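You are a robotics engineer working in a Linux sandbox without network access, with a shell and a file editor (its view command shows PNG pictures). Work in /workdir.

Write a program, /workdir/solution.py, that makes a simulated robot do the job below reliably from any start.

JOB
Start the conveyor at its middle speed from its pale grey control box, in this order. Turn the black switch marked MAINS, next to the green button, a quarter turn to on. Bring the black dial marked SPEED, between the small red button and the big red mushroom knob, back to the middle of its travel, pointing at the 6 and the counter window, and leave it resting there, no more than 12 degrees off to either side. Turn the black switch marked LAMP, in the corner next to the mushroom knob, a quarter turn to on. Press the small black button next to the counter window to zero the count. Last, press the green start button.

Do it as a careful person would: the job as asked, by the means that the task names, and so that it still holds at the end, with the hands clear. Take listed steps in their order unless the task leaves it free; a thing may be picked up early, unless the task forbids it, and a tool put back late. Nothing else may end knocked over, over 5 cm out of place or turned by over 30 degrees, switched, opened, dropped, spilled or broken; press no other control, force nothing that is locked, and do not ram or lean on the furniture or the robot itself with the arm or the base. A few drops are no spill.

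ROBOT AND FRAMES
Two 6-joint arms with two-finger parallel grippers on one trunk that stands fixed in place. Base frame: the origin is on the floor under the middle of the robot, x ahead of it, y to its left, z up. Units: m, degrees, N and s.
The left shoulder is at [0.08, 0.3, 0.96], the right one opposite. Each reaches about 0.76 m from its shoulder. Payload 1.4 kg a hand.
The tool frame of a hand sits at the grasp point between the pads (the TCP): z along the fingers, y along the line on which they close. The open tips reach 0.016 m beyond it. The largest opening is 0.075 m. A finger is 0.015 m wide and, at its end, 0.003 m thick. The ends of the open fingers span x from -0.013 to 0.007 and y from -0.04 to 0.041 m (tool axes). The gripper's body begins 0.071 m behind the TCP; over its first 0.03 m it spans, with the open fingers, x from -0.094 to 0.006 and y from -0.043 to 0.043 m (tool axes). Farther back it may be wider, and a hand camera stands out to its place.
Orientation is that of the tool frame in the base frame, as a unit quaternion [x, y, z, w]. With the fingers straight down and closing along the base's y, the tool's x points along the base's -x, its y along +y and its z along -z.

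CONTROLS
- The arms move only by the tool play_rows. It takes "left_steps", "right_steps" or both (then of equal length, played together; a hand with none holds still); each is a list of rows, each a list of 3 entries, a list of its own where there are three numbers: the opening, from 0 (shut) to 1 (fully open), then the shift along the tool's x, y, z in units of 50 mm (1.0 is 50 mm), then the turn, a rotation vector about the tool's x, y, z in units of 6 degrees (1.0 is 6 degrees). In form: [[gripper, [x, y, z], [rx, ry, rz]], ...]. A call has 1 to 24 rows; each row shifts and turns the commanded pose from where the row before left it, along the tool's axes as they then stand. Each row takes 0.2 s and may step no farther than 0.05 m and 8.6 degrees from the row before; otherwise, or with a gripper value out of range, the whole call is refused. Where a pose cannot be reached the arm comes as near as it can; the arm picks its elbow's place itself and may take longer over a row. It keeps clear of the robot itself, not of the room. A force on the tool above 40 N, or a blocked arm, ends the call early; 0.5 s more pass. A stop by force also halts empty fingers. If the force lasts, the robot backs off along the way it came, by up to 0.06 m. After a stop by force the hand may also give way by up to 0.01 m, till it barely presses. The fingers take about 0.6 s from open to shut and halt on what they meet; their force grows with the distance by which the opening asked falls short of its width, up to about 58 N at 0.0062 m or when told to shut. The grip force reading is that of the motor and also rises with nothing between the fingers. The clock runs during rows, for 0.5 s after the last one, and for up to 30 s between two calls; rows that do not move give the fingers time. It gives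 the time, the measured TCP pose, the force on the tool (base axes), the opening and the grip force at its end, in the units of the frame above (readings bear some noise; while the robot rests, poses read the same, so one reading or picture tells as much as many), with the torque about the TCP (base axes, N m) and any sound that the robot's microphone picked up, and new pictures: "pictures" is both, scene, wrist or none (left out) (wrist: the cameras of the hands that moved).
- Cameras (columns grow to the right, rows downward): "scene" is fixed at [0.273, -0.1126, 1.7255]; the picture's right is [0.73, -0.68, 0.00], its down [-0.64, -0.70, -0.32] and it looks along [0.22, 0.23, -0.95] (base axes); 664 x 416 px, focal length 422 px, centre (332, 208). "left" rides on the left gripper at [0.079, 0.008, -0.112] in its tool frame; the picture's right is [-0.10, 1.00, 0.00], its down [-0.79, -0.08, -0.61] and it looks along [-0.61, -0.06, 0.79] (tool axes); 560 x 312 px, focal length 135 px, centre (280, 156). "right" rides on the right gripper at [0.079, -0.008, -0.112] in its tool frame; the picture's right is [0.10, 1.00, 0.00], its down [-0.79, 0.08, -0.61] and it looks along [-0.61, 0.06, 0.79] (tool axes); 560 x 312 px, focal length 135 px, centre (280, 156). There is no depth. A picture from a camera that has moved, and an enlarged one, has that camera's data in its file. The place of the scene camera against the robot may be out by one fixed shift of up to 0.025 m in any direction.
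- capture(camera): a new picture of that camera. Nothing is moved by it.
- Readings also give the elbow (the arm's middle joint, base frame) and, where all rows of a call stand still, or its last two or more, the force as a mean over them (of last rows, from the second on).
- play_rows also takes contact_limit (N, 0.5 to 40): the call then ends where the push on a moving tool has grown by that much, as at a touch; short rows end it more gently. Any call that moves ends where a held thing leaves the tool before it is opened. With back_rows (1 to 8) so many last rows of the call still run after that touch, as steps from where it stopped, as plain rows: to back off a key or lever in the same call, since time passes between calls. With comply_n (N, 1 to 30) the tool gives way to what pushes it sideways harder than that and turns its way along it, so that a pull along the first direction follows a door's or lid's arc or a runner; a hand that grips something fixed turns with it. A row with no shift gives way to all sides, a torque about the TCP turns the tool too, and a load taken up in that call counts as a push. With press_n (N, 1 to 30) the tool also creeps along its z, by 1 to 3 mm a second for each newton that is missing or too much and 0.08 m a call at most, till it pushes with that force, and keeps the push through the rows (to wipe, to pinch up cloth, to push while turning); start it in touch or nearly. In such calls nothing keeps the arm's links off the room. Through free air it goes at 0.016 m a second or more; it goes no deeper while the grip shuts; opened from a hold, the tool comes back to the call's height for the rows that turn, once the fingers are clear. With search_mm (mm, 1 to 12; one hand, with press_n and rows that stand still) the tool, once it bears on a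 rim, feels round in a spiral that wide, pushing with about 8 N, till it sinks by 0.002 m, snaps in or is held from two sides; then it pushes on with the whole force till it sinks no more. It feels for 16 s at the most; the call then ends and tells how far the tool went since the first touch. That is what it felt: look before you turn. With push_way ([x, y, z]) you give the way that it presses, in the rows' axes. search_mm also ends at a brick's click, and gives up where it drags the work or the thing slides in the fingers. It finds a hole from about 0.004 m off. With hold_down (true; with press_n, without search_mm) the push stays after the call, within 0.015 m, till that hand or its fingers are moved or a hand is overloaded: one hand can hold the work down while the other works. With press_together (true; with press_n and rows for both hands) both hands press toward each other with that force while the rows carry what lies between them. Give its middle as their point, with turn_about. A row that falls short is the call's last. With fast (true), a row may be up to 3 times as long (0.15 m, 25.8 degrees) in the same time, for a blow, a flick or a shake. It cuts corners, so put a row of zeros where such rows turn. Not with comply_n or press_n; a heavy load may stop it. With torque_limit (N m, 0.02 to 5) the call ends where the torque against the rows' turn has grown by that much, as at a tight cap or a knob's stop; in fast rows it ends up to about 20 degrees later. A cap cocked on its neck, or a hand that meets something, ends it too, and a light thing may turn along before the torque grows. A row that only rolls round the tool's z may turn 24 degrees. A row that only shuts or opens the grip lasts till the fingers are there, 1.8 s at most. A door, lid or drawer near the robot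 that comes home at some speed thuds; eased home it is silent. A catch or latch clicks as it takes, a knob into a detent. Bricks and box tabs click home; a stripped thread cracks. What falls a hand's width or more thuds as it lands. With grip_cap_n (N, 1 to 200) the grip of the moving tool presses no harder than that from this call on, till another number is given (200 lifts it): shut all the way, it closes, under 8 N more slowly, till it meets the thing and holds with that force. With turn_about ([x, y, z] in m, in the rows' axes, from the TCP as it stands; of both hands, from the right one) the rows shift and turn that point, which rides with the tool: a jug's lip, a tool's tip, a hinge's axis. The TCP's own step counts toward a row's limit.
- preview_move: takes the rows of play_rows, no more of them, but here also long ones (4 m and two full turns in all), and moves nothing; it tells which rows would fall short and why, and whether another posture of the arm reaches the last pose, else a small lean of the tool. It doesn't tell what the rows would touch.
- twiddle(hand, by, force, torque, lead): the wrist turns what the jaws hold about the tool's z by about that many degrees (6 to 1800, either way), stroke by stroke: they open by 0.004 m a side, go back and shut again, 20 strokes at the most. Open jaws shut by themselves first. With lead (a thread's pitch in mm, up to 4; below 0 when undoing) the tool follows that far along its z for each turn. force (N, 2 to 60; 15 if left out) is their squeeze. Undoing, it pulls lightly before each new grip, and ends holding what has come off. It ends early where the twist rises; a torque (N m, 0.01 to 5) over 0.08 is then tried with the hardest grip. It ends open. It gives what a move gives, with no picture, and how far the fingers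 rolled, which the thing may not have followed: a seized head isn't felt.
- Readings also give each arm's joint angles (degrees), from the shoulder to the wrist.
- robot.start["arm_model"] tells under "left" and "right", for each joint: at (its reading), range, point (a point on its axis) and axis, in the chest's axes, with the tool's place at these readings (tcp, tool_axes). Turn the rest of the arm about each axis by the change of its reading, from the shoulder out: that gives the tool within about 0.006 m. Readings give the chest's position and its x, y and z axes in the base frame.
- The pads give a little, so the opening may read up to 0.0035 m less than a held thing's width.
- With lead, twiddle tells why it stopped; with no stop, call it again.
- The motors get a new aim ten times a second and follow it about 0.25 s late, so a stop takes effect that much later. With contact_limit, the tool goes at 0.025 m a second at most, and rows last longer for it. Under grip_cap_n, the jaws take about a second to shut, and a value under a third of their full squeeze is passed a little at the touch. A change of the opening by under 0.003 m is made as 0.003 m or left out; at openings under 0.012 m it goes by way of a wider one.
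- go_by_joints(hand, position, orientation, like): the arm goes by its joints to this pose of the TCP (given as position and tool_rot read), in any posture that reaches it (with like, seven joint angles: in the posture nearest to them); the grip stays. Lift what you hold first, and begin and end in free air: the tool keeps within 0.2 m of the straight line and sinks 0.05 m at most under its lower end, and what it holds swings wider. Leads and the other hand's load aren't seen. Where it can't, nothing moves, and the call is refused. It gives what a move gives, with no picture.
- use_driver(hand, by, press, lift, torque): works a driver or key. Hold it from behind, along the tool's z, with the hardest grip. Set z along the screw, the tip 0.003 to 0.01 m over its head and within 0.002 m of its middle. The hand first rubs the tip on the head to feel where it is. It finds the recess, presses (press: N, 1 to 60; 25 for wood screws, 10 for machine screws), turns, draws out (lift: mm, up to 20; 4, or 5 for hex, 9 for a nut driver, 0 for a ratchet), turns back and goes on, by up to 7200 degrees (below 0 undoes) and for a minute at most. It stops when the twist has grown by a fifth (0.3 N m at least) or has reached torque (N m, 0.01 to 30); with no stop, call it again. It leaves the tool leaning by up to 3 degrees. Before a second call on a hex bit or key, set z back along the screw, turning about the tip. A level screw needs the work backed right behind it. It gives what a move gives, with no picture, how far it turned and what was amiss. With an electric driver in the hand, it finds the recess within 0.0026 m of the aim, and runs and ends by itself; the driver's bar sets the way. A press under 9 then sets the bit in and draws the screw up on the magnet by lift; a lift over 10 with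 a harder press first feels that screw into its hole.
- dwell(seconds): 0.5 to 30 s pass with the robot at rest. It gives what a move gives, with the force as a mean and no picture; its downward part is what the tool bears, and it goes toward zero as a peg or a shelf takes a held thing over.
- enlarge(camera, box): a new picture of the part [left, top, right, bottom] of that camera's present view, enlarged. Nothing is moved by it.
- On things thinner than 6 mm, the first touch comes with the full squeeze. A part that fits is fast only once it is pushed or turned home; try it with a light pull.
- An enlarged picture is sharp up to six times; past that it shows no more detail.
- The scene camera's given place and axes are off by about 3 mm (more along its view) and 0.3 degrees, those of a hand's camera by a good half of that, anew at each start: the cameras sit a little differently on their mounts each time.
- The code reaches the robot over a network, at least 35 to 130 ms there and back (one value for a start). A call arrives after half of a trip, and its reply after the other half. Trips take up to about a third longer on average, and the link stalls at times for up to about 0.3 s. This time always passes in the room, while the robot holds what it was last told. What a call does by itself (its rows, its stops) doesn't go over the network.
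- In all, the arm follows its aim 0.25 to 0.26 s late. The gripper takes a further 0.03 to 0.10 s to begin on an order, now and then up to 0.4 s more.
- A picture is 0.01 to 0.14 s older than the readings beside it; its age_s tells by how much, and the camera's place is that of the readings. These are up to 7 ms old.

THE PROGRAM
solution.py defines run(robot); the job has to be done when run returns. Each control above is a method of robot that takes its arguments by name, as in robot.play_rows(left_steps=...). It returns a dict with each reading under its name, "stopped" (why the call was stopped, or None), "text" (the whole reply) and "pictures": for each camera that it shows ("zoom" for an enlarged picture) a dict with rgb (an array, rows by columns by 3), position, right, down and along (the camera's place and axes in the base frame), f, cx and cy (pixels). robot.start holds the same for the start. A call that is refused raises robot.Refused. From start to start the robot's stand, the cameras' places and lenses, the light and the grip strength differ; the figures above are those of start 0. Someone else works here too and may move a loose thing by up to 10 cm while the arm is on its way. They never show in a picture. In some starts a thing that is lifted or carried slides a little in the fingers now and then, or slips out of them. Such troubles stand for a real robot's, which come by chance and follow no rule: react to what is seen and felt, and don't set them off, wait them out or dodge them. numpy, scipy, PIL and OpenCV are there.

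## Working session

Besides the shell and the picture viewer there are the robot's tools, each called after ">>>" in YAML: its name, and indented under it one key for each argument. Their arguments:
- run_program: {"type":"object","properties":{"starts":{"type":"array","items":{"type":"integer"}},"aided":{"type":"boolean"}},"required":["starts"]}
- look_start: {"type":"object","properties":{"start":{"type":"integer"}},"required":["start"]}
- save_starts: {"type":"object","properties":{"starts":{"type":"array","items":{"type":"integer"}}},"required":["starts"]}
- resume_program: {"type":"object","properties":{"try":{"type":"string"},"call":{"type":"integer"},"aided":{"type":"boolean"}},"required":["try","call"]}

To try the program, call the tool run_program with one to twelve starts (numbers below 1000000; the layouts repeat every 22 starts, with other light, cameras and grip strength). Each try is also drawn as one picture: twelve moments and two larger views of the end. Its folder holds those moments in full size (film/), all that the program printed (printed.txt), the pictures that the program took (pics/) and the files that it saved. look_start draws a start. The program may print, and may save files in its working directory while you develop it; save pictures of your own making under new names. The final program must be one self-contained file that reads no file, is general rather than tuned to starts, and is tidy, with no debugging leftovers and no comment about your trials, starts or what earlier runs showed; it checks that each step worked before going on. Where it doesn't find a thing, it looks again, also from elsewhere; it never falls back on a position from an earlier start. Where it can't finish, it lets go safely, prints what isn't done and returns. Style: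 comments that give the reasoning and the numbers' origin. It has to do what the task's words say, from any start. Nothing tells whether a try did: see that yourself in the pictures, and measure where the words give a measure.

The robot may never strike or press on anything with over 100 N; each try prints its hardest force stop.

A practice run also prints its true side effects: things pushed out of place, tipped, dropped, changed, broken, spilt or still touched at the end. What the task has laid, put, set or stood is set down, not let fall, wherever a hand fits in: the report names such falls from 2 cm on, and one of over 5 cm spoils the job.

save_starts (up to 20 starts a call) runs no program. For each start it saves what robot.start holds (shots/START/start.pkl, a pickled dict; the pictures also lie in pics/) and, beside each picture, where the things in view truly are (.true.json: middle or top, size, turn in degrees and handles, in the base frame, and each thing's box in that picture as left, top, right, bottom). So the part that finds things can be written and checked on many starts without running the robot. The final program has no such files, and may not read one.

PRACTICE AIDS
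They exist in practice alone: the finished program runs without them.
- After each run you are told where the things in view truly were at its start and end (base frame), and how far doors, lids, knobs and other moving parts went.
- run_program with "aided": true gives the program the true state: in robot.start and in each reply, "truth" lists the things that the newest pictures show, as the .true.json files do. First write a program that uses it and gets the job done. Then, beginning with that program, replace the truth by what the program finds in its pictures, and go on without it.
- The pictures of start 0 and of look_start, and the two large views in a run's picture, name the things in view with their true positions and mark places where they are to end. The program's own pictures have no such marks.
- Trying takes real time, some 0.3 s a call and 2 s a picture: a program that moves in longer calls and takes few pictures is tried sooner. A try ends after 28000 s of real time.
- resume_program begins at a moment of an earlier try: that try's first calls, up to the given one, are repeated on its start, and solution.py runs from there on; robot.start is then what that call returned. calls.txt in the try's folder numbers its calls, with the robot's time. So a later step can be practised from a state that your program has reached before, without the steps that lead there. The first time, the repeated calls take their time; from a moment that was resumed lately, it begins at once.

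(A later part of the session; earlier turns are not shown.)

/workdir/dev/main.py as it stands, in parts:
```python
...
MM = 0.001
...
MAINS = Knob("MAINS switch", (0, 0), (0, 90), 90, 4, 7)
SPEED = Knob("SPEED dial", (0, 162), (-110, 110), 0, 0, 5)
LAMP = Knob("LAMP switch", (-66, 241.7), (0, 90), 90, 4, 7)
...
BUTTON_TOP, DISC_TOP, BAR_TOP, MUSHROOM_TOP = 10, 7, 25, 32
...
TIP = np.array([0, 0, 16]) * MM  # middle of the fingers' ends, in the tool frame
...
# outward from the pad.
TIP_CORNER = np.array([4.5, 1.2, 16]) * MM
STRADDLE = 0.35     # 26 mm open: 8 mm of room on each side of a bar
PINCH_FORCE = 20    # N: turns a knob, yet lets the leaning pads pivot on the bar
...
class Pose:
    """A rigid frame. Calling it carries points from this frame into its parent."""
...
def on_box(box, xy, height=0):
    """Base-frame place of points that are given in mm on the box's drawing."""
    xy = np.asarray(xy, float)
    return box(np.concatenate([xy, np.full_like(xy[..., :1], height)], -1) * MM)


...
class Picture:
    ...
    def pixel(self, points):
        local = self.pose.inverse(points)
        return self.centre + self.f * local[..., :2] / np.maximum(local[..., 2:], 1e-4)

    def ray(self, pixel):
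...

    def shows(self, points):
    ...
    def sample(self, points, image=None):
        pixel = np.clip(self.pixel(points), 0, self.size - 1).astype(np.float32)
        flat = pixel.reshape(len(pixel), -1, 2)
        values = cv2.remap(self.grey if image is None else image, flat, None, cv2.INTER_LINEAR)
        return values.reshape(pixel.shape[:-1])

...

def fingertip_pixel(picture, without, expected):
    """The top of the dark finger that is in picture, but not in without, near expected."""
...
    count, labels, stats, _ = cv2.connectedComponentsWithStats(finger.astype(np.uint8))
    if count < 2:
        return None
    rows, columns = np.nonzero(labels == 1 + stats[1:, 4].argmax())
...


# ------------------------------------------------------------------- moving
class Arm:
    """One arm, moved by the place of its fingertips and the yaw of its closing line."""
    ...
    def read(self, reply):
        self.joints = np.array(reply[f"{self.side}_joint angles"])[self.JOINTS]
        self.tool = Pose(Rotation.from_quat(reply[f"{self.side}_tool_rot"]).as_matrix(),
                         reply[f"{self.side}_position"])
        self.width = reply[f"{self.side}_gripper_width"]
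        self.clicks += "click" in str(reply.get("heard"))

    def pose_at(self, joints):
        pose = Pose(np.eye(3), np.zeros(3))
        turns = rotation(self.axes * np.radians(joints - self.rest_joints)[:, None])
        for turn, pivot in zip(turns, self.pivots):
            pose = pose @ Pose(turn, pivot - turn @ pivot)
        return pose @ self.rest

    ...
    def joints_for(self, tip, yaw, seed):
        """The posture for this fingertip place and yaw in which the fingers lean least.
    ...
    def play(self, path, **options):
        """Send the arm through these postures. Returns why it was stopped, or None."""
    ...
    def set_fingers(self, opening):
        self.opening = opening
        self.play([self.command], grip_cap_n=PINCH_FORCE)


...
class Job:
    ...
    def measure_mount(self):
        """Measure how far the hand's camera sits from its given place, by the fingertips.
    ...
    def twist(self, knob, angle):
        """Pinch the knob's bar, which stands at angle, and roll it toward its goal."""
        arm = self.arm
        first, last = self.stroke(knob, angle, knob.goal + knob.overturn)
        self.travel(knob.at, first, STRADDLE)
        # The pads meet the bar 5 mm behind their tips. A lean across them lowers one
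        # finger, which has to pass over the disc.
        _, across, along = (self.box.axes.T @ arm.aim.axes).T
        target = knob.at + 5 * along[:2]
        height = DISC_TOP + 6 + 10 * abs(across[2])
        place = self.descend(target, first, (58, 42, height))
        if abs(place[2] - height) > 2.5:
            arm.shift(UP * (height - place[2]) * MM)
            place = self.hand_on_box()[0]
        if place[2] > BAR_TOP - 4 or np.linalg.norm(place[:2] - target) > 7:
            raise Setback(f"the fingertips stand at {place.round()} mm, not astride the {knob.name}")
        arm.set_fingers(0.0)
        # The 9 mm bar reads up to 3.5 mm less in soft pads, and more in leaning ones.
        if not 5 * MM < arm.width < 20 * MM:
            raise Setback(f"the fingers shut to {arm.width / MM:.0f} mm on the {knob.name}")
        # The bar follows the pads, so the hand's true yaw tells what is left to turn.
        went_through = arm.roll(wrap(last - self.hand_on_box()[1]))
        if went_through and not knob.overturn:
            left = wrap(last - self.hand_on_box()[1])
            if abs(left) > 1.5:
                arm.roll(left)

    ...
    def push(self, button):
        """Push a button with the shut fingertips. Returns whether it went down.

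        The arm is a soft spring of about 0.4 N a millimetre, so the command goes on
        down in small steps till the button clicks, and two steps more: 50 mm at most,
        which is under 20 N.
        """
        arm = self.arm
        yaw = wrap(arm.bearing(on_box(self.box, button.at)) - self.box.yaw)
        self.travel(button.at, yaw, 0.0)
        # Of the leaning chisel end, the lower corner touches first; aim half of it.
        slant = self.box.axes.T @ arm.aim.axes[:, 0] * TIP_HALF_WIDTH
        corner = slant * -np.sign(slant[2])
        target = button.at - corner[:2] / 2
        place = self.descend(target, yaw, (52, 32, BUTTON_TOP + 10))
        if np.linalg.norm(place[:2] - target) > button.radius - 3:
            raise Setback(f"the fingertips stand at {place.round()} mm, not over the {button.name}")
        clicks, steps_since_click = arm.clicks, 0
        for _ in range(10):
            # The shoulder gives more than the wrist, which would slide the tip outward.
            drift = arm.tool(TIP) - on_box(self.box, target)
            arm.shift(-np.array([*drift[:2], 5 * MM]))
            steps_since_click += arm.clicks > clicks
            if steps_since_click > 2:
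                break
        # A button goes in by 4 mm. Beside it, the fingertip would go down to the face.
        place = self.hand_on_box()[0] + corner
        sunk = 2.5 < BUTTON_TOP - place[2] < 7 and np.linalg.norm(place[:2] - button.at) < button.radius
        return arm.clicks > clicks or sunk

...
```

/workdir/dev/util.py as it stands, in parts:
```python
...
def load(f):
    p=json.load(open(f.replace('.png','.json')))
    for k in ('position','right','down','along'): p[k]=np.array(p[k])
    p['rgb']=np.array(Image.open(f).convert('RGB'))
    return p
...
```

```bash
cd /workdir && python - <<'EOF'
s=open('dev/main.py').read()
def rep(a,b):
    global s
    assert s.count(a)==1,(s.count(a),a)
    s=s.replace(a,b)
rep('''    def ray(self, pixel):
        way = self.pose.axes @ [*((pixel - self.centre) / self.f), 1]
        return way / np.linalg.norm(way)
''','''    def ray(self, pixel):
        way = (pixel - self.centre) / self.f @ self.pose.axes.T[:2] + self.pose.axes[:, 2]
        return way / np.linalg.norm(way, axis=-1, keepdims=True)
''')
a=s.index('def fingertip_pixel'); b=s.index('# ------------------------------------------------------------------- moving')
s=s[:a]+'''def fingertip_pixel(picture, without, expected):
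    """The top of the dark finger that is in picture, but not in without, near expected."""
    half = int(0.07 * picture.f)  # 10 mm at the fingertips' distance
    corner = picture.pixel(expected).round() - half
    pixels = corner + np.indices((2 * half, 3 * half)).T
    # The hand sags a little as the fingers move, so compare the same spots of the
    # background, some 0.2 m away, and forgive it two pixels.
    spots = picture.pose.origin + 0.2 * picture.ray(pixels)
    background = without.sample(spots, cv2.erode(without.grey, np.ones((5, 5))))
    darker = cv2.GaussianBlur(background / (picture.sample(spots) + 20), (0, 0), 1)
    finger = darker > max(1.15, np.sqrt(np.percentile(darker, 90)))
    count, labels, stats, _ = cv2.connectedComponentsWithStats(finger.astype(np.uint8))
    if count < 2:
        return None
    rows, columns = np.nonzero(labels == 1 + stats[1:, 4].argmax())
    cap = rows <= rows.min() + half / 10  # its last millimetre
    return corner + (columns[cap].mean(), rows.min())


'''+s[b:]
open('dev/main.py','w').write(s)
EOF
cat > dev/t6.py <<'EOF'
import sys,pickle,glob,numpy as np,cv2
sys.path.insert(0,'dev'); import main as M
from PIL import Image
class R:
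    pass
ims=[]
for d in sys.argv[1:]:
    L=pickle.load(open(d+'/log.pkl','rb')); r=R(); r.start=pickle.load(open(d+'/start.pkl','rb'))
    for i in range(len(L)-3):
        if [x[0] for x in L[i:i+4]]==['play_rows','enlarge']*2 and L[i][2].get('grip_cap_n') and L[i][2]['left_steps'][0][0]==1.0:
            it=iter(L[i:i+4]); r.play_rows=lambda **k: next(it)[1]; r.enlarge=lambda **k: next(it)[1]
            job=M.Job(r); px=[]
            f=M.fingertip_pixel
            def g(p,w,e):
                o=f(p,w,e); px.append(o)
                u,v=p.pixel(e).astype(int); im=cv2.resize(p.rgb[v-40:v+40,u-40:u+40].astype(np.uint8),None,fx=2,fy=2,interpolation=0)
                if o is not None: cv2.circle(im,tuple(((o-(u-40,v-40))*2+1).astype(int)),2,(255,0,0),-1)
                ims.append(im); return o
            M.fingertip_pixel=g; ok=job.measure_mount(); M.fingertip_pixel=f
            while len(ims)%3: ims.append(0*ims[0])
            e=job.mount_error/M.MM
            print(d,i,ok,e.round(1),'view',round(e@[-.61,-.06,.79],1),[None if p is None else p.round(1).tolist() for p in px])
while len(ims)%9: ims.append(0*ims[0])
Image.fromarray(np.vstack([np.hstack(ims[i:i+9]) for i in range(0,len(ims),9)])).save('view/a.png')
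EOF
python dev/t6.py runs/009_start2 runs/010_start*
```

```text
runs/009_start2 2 True [ 1.7  3.4 -3.8] view -4.2 [[96.7, 172.0], [517.5, 136.0], [303.9, 156.0]]
runs/010_start0 2 True [ 3.8 -0.9 -5.4] view -6.5 [[70.2, 167.0], [496.1, 129.0], [280.0, 147.0]]
runs/010_start1 2 True [ 3.6  2.2 -4.5] view -5.9 [[87.8, 164.0], [514.0, 127.0], [300.4, 145.0]]
runs/010_start3 2 True [ 0.1 -0.1 -1.2] view -1.0 [[86.3, 174.0], [493.8, 139.0], [291.4, 157.0]]
runs/010_start5 2 True [0.2 0.3 1.8] view 1.3 [[87.7, 163.0], [490.8, 128.0], [286.2, 146.0]]
runs/010_start5 8 False [0. 0. 0.] view 0.0 [[72.9, 182.0], [488.1, 129.0], [285.8, 145.0]]
runs/010_start5 14 False [0. 0. 0.] view 0.0 [[95.8, 164.0], [508.9, 151.0], [286.5, 145.0]]
runs/010_start8 2 True [ 3.3  1.1 -1.4] view -3.2 [[85.5, 154.0], [501.0, 118.0], [290.3, 137.0]]
runs/010_start9 2 True [ 5.2 -1.  -4.9] view -7.0 [[74.1, 157.0], [500.4, 120.0], [283.8, 139.0]]
```

View /workdir/view/a.png

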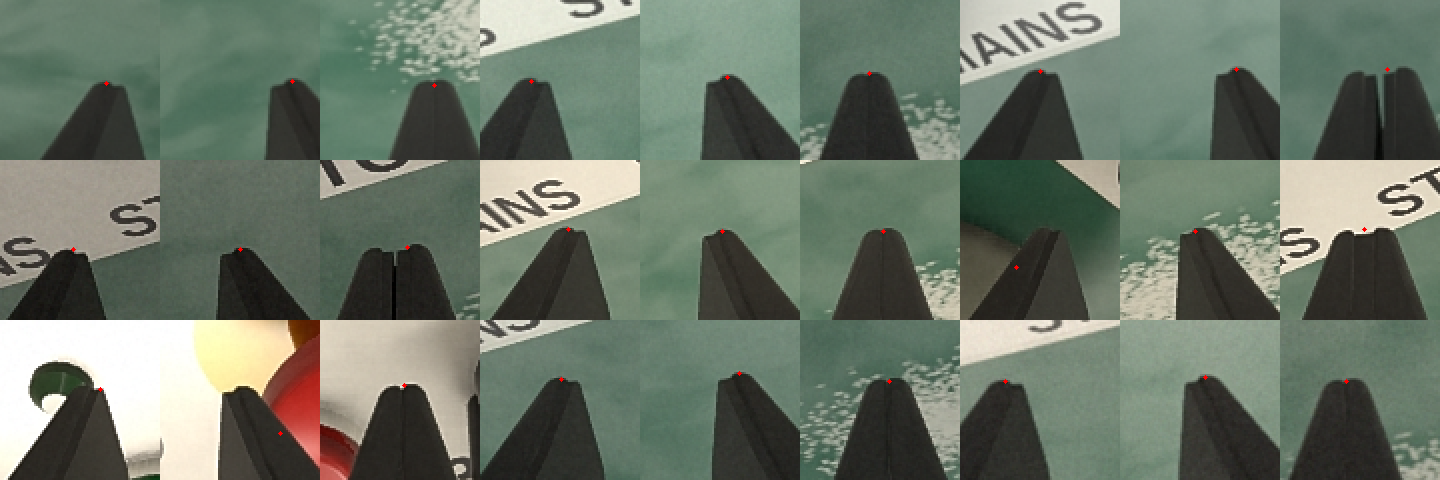

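```bash
cd /workdir && grep -v '^fit_box' runs/010_start1/log.txt | grep -v enlarge | cut -c1-175 | sed -n 8,75p
```

```text
measure_mount (True, [3.65, 2.16, -4.55])
locate_box ([552.2, -21.4, 782.8], [2.4, 2.5, -3.8])
   #7 t=12.0 rows=7 stop=None F=[-4.2, 3.0, 1.5] T=[0.05, 0.07, -0.01] w=0.0265 ff=0.1 heard=None q=[30.8, 55.5, 0.0, 46.8, 50.2, 86.0, -17.7]
locate_box ([564.9, -23.4, 787.7], [2.9, 1.6, -3.6])
pointer_angle -1.0
read_knob ('MAINS switch', -1.0)
   #10 t=13.2 rows=1 stop=None F=[-4.5, 2.3, -1.0] T=[-0.04, -0.1, 0.04] w=0.0265 ff=0.0 heard=None q=[30.8, 55.5, 0.0, 46.7, 50.0, 85.6, -17.7]
   #11 t=16.1 rows=11 stop=None F=[-3.5, 2.6, 0.4] T=[-0.01, 0.04, -0.04] w=0.0265 ff=0.2 heard=None q=[33.1, 56.6, 0.0, 46.5, 43.5, 98.3, 30.8]
   #12 t=17.1 rows=2 stop=None F=[-2.3, 1.1, 0.3] T=[0.07, 0.06, -0.04] w=0.0265 ff=0.1 heard=None q=[33.1, 60.0, 0.0, 46.4, 42.1, 98.3, 30.7]
locate_box ([569.1, -19.2, 789.1], [3.7, 2.0, -3.0])
hand_on_box ([-2.7, -2.9, 52.8], 0.1)
   #14 t=18.3 rows=2 stop=None F=[1.2, -2.3, 0.3] T=[0.04, 0.09, -0.05] w=0.0265 ff=0.0 heard=None q=[32.9, 61.4, 0.0, 45.9, 41.0, 98.4, 31.1]
locate_box ([571.3, -18.2, 789.2], [3.7, 1.9, -2.8])
hand_on_box ([-0.1, -4.7, 43.4], 0.3)
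   #16 t=19.4 rows=1 stop=None F=[1.4, -0.5, 2.9] T=[0.02, 0.06, -0.04] w=0.0265 ff=0.0 heard=None q=[32.3, 61.4, 0.0, 46.5, 39.6, 98.4, 31.2]
locate_box ([570.5, -18.0, 788.8], [3.8, 2.0, -2.8])
hand_on_box ([6.1, -1.5, 42.0], 0.9)
   #18 t=20.4 rows=1 stop=None F=[-3.1, 2.1, 0.7] T=[0.01, -0.01, -0.01] w=0.0265 ff=0.3 heard=None q=[32.3, 62.1, 0.0, 46.0, 40.6, 98.4, 31.3]
locate_box ([570.7, -18.9, 788.9], [3.7, 2.0, -2.9])
hand_on_box ([2.8, 0.2, 36.3], 1.3)
   #20 t=21.9 rows=3 stop=None F=[6.3, -4.3, 0.7] T=[0.07, 0.09, 0.08] w=0.0265 ff=0.1 heard=None q=[32.3, 64.0, 0.0, 45.9, 39.6, 98.3, 31.2]
locate_box ([571.1, -20.0, 789.3], [3.7, 2.0, -2.9])
hand_on_box ([2.8, 0.7, 18.3], 1.3)
descend ('wanted', [2.8, -0.9], 1.0, 15.2, 'got', [2.8, 0.7, 18.3])
   #22 t=23.1 rows=1 stop=None F=[0.0, 0.4, 1.9] T=[0.03, 0.02, 0.02] w=0.0265 ff=0.1 heard=None q=[32.3, 64.8, 0.0, 45.2, 39.9, 98.3, 31.2]
locate_box ([570.9, -20.9, 789.2], [3.7, 2.0, -2.9])
hand_on_box ([3.3, 0.9, 14.7], 1.4)
   #24 t=25.1 rows=1 stop=None F=[-6.0, 2.2, 2.1] T=[0.05, -0.15, -0.08] w=0.0121 ff=18.6 heard=None q=[32.3, 64.8, 0.0, 45.5, 39.3, 98.1, 30.7]
locate_box ([571.1, -20.7, 788.9], [3.6, 2.1, -2.9])
hand_on_box ([3.9, 0.7, 14.1], 0.7)
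   #26 t=31.8 rows=22 stop=None F=[0.1, -1.0, 3.7] T=[-0.36, 0.29, 0.2] w=0.0133 ff=22.2 heard=click q=[32.6, 64.4, 0.0, 45.7, 42.6, 76.4, -62.2]
roll (-94.7, True)
twist ('MAINS switch', -1.0)
   #27 t=32.8 rows=1 stop=None F=[-3.6, 1.8, 0.8] T=[-0.11, -0.02, 0.02] w=0.0261 ff=0.4 heard=None q=[32.5, 65.0, 0.0, 44.0, 44.0, 79.0, -63.8]
   #28 t=34.9 rows=7 stop=None F=[11.9, -7.2, -0.3] T=[0.03, 0.05, 0.05] w=0.0261 ff=0.1 heard=None q=[32.2, 59.0, 0.0, 44.4, 48.8, 78.2, -64.9]
   #29 t=35.9 rows=2 stop=None F=[6.9, -4.3, 0.6] T=[0.01, -0.03, -0.01] w=0.0261 ff=0.0 heard=None q=[30.9, 57.2, 0.0, 45.6, 51.9, 79.1, -63.6]
locate_box ([566.1, -22.7, 788.5], [2.4, 1.3, -3.3])
pointer_angle 89.0
read_knob ('MAINS switch', 89.0)
   #32 t=39.1 rows=10 stop=None F=[-6.1, 1.7, -2.5] T=[-0.03, -0.07, -0.05] w=0.0261 ff=0.1 heard=None q=[19.7, 54.3, 0.0, 47.3, 58.8, 84.7, -29.3]
locate_box ([557.1, -21.3, 784.1], [2.3, 2.1, -3.4])
pointer_angle 90.0
read_knob ('SPEED dial', 90.0)
   #35 t=42.5 rows=11 stop=None F=[-8.9, 4.2, -3.0] T=[-0.06, -0.07, 0.02] w=0.0261 ff=0.1 heard=None q=[20.7, 54.5, 0.0, 46.0, 66.1, 85.9, -72.4]
   #36 t=43.5 rows=2 stop=None F=[-6.4, 3.0, 0.5] T=[0.0, 0.12, 0.01] w=0.0261 ff=0.1 heard=None q=[20.9, 57.3, 0.0, 46.7, 64.4, 86.5, -72.5]
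locate_box ([551.9, -25.8, 785.0], [1.9, 2.4, -4.0])
hand_on_box ([3.4, 167.2, 55.4], -88.8)
   #38 t=44.8 rows=2 stop=None F=[-1.8, 1.6, 0.5] T=[-0.03, 0.05, 0.02] w=0.0261 ff=0.0 heard=None q=[21.7, 58.8, 0.0, 46.5, 64.1, 86.7, -72.7]
locate_box ([552.8, -26.3, 785.1], [1.9, 2.5, -4.0])
hand_on_box ([0.7, 160.8, 43.2], -89.9)
   #40 t=46.5 rows=4 stop=None F=[2.6, -1.0, 1.3] T=[0.07, 0.05, -0.02] w=0.0261 ff=0.1 heard=None q=[21.9, 62.2, 0.0, 46.4, 62.2, 87.1, -72.8]
locate_box ([553.9, -27.1, 785.5], [1.8, 2.5, -4.0])
hand_on_box ([1.4, 160.3, 15.2], -90.3)
descend ('wanted', [1.2, 161.1], -90.0, 15.4, 'got', [1.4, 160.3, 15.2])
   #42 t=48.5 rows=1 stop=None F=[0.5, 0.6, 0.3] T=[-0.02, 0.24, 0.04] w=0.0117 ff=21.5 heard=None q=[21.9, 62.6, 0.0, 46.0, 62.2, 87.5, -72.9]
locate_box ([554.0, -27.1, 785.6], [1.8, 2.6, -4.0])
hand_on_box ([2.5, 160.3, 13.5], -90.3)
   #44 t=54.1 rows=21 stop=None F=[0.1, -0.3, 0.6] T=[0.4, -0.19, -0.13] w=0.0094 ff=22.9 heard=None q=[18.0, 62.3, 0.0, 46.1, 55.6, 93.9, 12.0]
roll (90.3, True)
locate_box ([556.8, -23.3, 784.3], [2.2, 3.1, -3.6])
hand_on_box ([1.3, 162.6, 13.6], -1.8)
   #46 t=55.1 rows=1 stop=None F=[-5.9, 2.6, 1.0] T=[0.34, -0.18, -0.13] w=0.0094 ff=22.6 heard=None q=[18.0, 62.2, 0.0, 46.3, 55.7, 94.3, 13.7]
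roll (1.8, True)
twist ('SPEED dial', 90.0)
   #47 t=56.1 rows=1 stop=None F=[0.3, -0.2, 0.6] T=[0.05, 0.01, -0.06] w=0.0261 ff=0.0 heard=None q=[17.9, 62.3, 0.0, 46.2, 55.7, 92.9, 14.8]
   #48 t=58.0 rows=6 stop=None F=[-6.3, 0.8, -3.0] T=[-0.03, -0.09, 0.01] w=0.0261 ff=0.1 heard=None q=[18.0, 55.9, 0.0, 45.9, 59.8, 92.7, 15.3]
   #49 t=58.9 rows=1 stop=None F=[5.5, -0.8, 0.1] T=[-0.05, 0.0, -0.04] w=0.0261 ff=0.1 heard=None q=[18.8, 55.8, 0.0, 45.8, 59.9, 92.9, 15.4]
locate_box ([554.9, -21.1, 783.8], [2.6, 2.7, -3.7])
```

```bash
cd /workdir && python - <<'EOF'
s=open('dev/main.py').read()
def rep(a,b):
    global s
    assert s.count(a)==1,(s.count(a),a)
    s=s.replace(a,b)
rep("TIP_CORNER = np.array([4.5, 1.2, 16]) * MM","TIP_CORNER = np.array([4.5, 1.9, 16]) * MM")
rep("height = DISC_TOP + 6 + 10 * abs(across[2])","height = DISC_TOP + 5 + 10 * abs(across[2])")
rep("drift = arm.tool(TIP) - on_box(self.box, target)","drift = arm.tool(TIP) - on_box(self.box, target, BUTTON_TOP)")
rep('''        self.opening = opening
        self.play([self.command], grip_cap_n=PINCH_FORCE)
''','''        """Open or shut in place; two more rows cover a late start of up to 0.4 s."""
        self.opening = opening
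        self.play([self.command] * 3, grip_cap_n=PINCH_FORCE)
''')
open('dev/main.py','w').write(s)
EOF
cat > dev/t7.py <<'EOF'
import sys,pickle,numpy as np
sys.path.insert(0,'dev'); import main as M
class R: pass
r=R(); r.start=pickle.load(open('runs/009_start2/start.pkl','rb'))
for side in ('left','right'):
  for x in (.462,.512,.562,.612,.642,.662):
    row=[]
    for y in (-.127,-.077,-.027,.023,.073):
        arm=M.Arm(r,side); box=M.Pose(np.eye(3),[x,y,.795]); worst=0
        try:
            for at,h,yaws in ((M.MAINS.at,80,(0,-94)),(M.MAINS.at,14,(0,-94)),(M.SPEED.at,80,(-90,0)),(M.LAMP.at,80,(0,-94))):
                for yaw in yaws:
                    q=arm.joints_for(M.on_box(box,at,h),yaw,arm.rest_joints); worst=max(worst,np.degrees(np.arccos(-arm.pose_at(q).axes[2,2])))
            row.append(f'{worst:4.0f}')
        except M.Setback as e: row.append('  --')
    print(side,x,*row)
EOF
python dev/t7.py
cat > dev/t8.py <<'EOF'
import sys,pickle,numpy as np,re
sys.path.insert(0,'dev'); import main as M
from scipy.spatial.transform import Rotation
EOF
```

```text
left 0.462   30   23   16   10    5
left 0.512   38   31   25   19   14
left 0.562   46   40   34   28   24
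left 0.612   --   49   43   38   33
left 0.642   --   55   49   44   39
left 0.662   --   --   53   48   43
right 0.462   18   26   35   44   55
right 0.512   26   33   42   52   --
right 0.562   34   41   50   --   --
right 0.612   44   50   --   --   --
right 0.642   50   --   --   --   --
right 0.662   54   --   --   --   --/workdir/dev/t7.py:13: RuntimeWarning: invalid value encountered in arccos
  q=arm.joints_for(M.on_box(box,at,h),yaw,arm.rest_joints); worst=max(worst,np.degrees(np.arccos(-arm.pose_at(q).axes[2,2])))
```

```bash
cd /workdir && python - <<'EOF'
import pickle
tab={tuple(pickle.load(open(f'shots/{n}/start.pkl','rb'))['left_joint angles'])+tuple(pickle.load(open(f'shots/{n}/start.pkl','rb'))['left_position']):n for n in range(40)}
assert len(tab)==40
open('dev/faults.py','w').write('\n_TAB = '+repr(tab)+'''
_logged_run = run
def run(robot):
    import copy, random
    n = _TAB.get(tuple(robot.start["left_joint angles"]) + tuple(robot.start["left_position"]))
    fault = _FAULTS.get(n)
    print("start", n, "fault", fault)
    kind = fault[0] if fault else None
    def doctor(rep, camera=None):
        for name, pic in (rep.get("pictures") or {}).items():
            cam = camera if name == "zoom" else name
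            if cam == "scene" and kind == "shift":
                pic["position"] = np.array(pic["position"]) + np.array(fault[1]) * MM
            if kind == "blank" and cam in fault[1]:
                pic["rgb"] = np.zeros_like(pic["rgb"])
        if kind == "deaf":
            rep["heard"] = None
        return rep
    class R:
        start = doctor(copy.deepcopy(robot.start)); Refused = robot.Refused
        def __getattr__(self, name):
            return lambda **k: doctor(getattr(robot, name)(**k), k.get("camera"))
    if kind == "torque":
        roll, count = Arm.roll, [0]
        def weak(self, by):
            global TORQUE_LIMIT
            count[0] += 1
            TORQUE_LIMIT = 0.05 if count[0] % 2 else 0.5
            return roll(self, by)
        Arm.roll = weak
    if kind == "miss":
        descend, seen = Job.descend, []
        def off(self, xy, yaw, heights):
            first = all(np.linalg.norm(np.subtract(xy, s)) > 10 for s in seen)
            seen.append(xy)
            a = np.radians(yaw)
            d = np.array([-np.sin(a), np.cos(a)]) * fault[1] * first
            hob = Job.hand_on_box
            place = descend(self, xy + d, yaw, heights)
            if first:
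                self.box = Pose(self.box.axes, on_box(self.box, d))
            return place - [*d, 0]
        Job.descend = off
    if kind == "blind":
        look, rng = Job.look, random.Random(1)
        Job.look = lambda self: look(self) if rng.random() > fault[1] else False
        Job.measure_mount = lambda self: False
    _logged_run(R())
''')
EOF
cat dev/main.py dev/harness.py dev/faults.py > solution.py; cat >> solution.py <<'EOF'
_FAULTS = {10: ("shift", (25, 0, 0)), 11: ("shift", (-8, 12, -20)), 12: ("blank", ("scene",)), 13: ("blank", ("scene", "right")),
           14: ("torque",), 15: ("miss", -14), 16: ("deaf",), 17: ("blind", 0.25)}
EOF
python -c "import solution"
```

```text
(no output)
```

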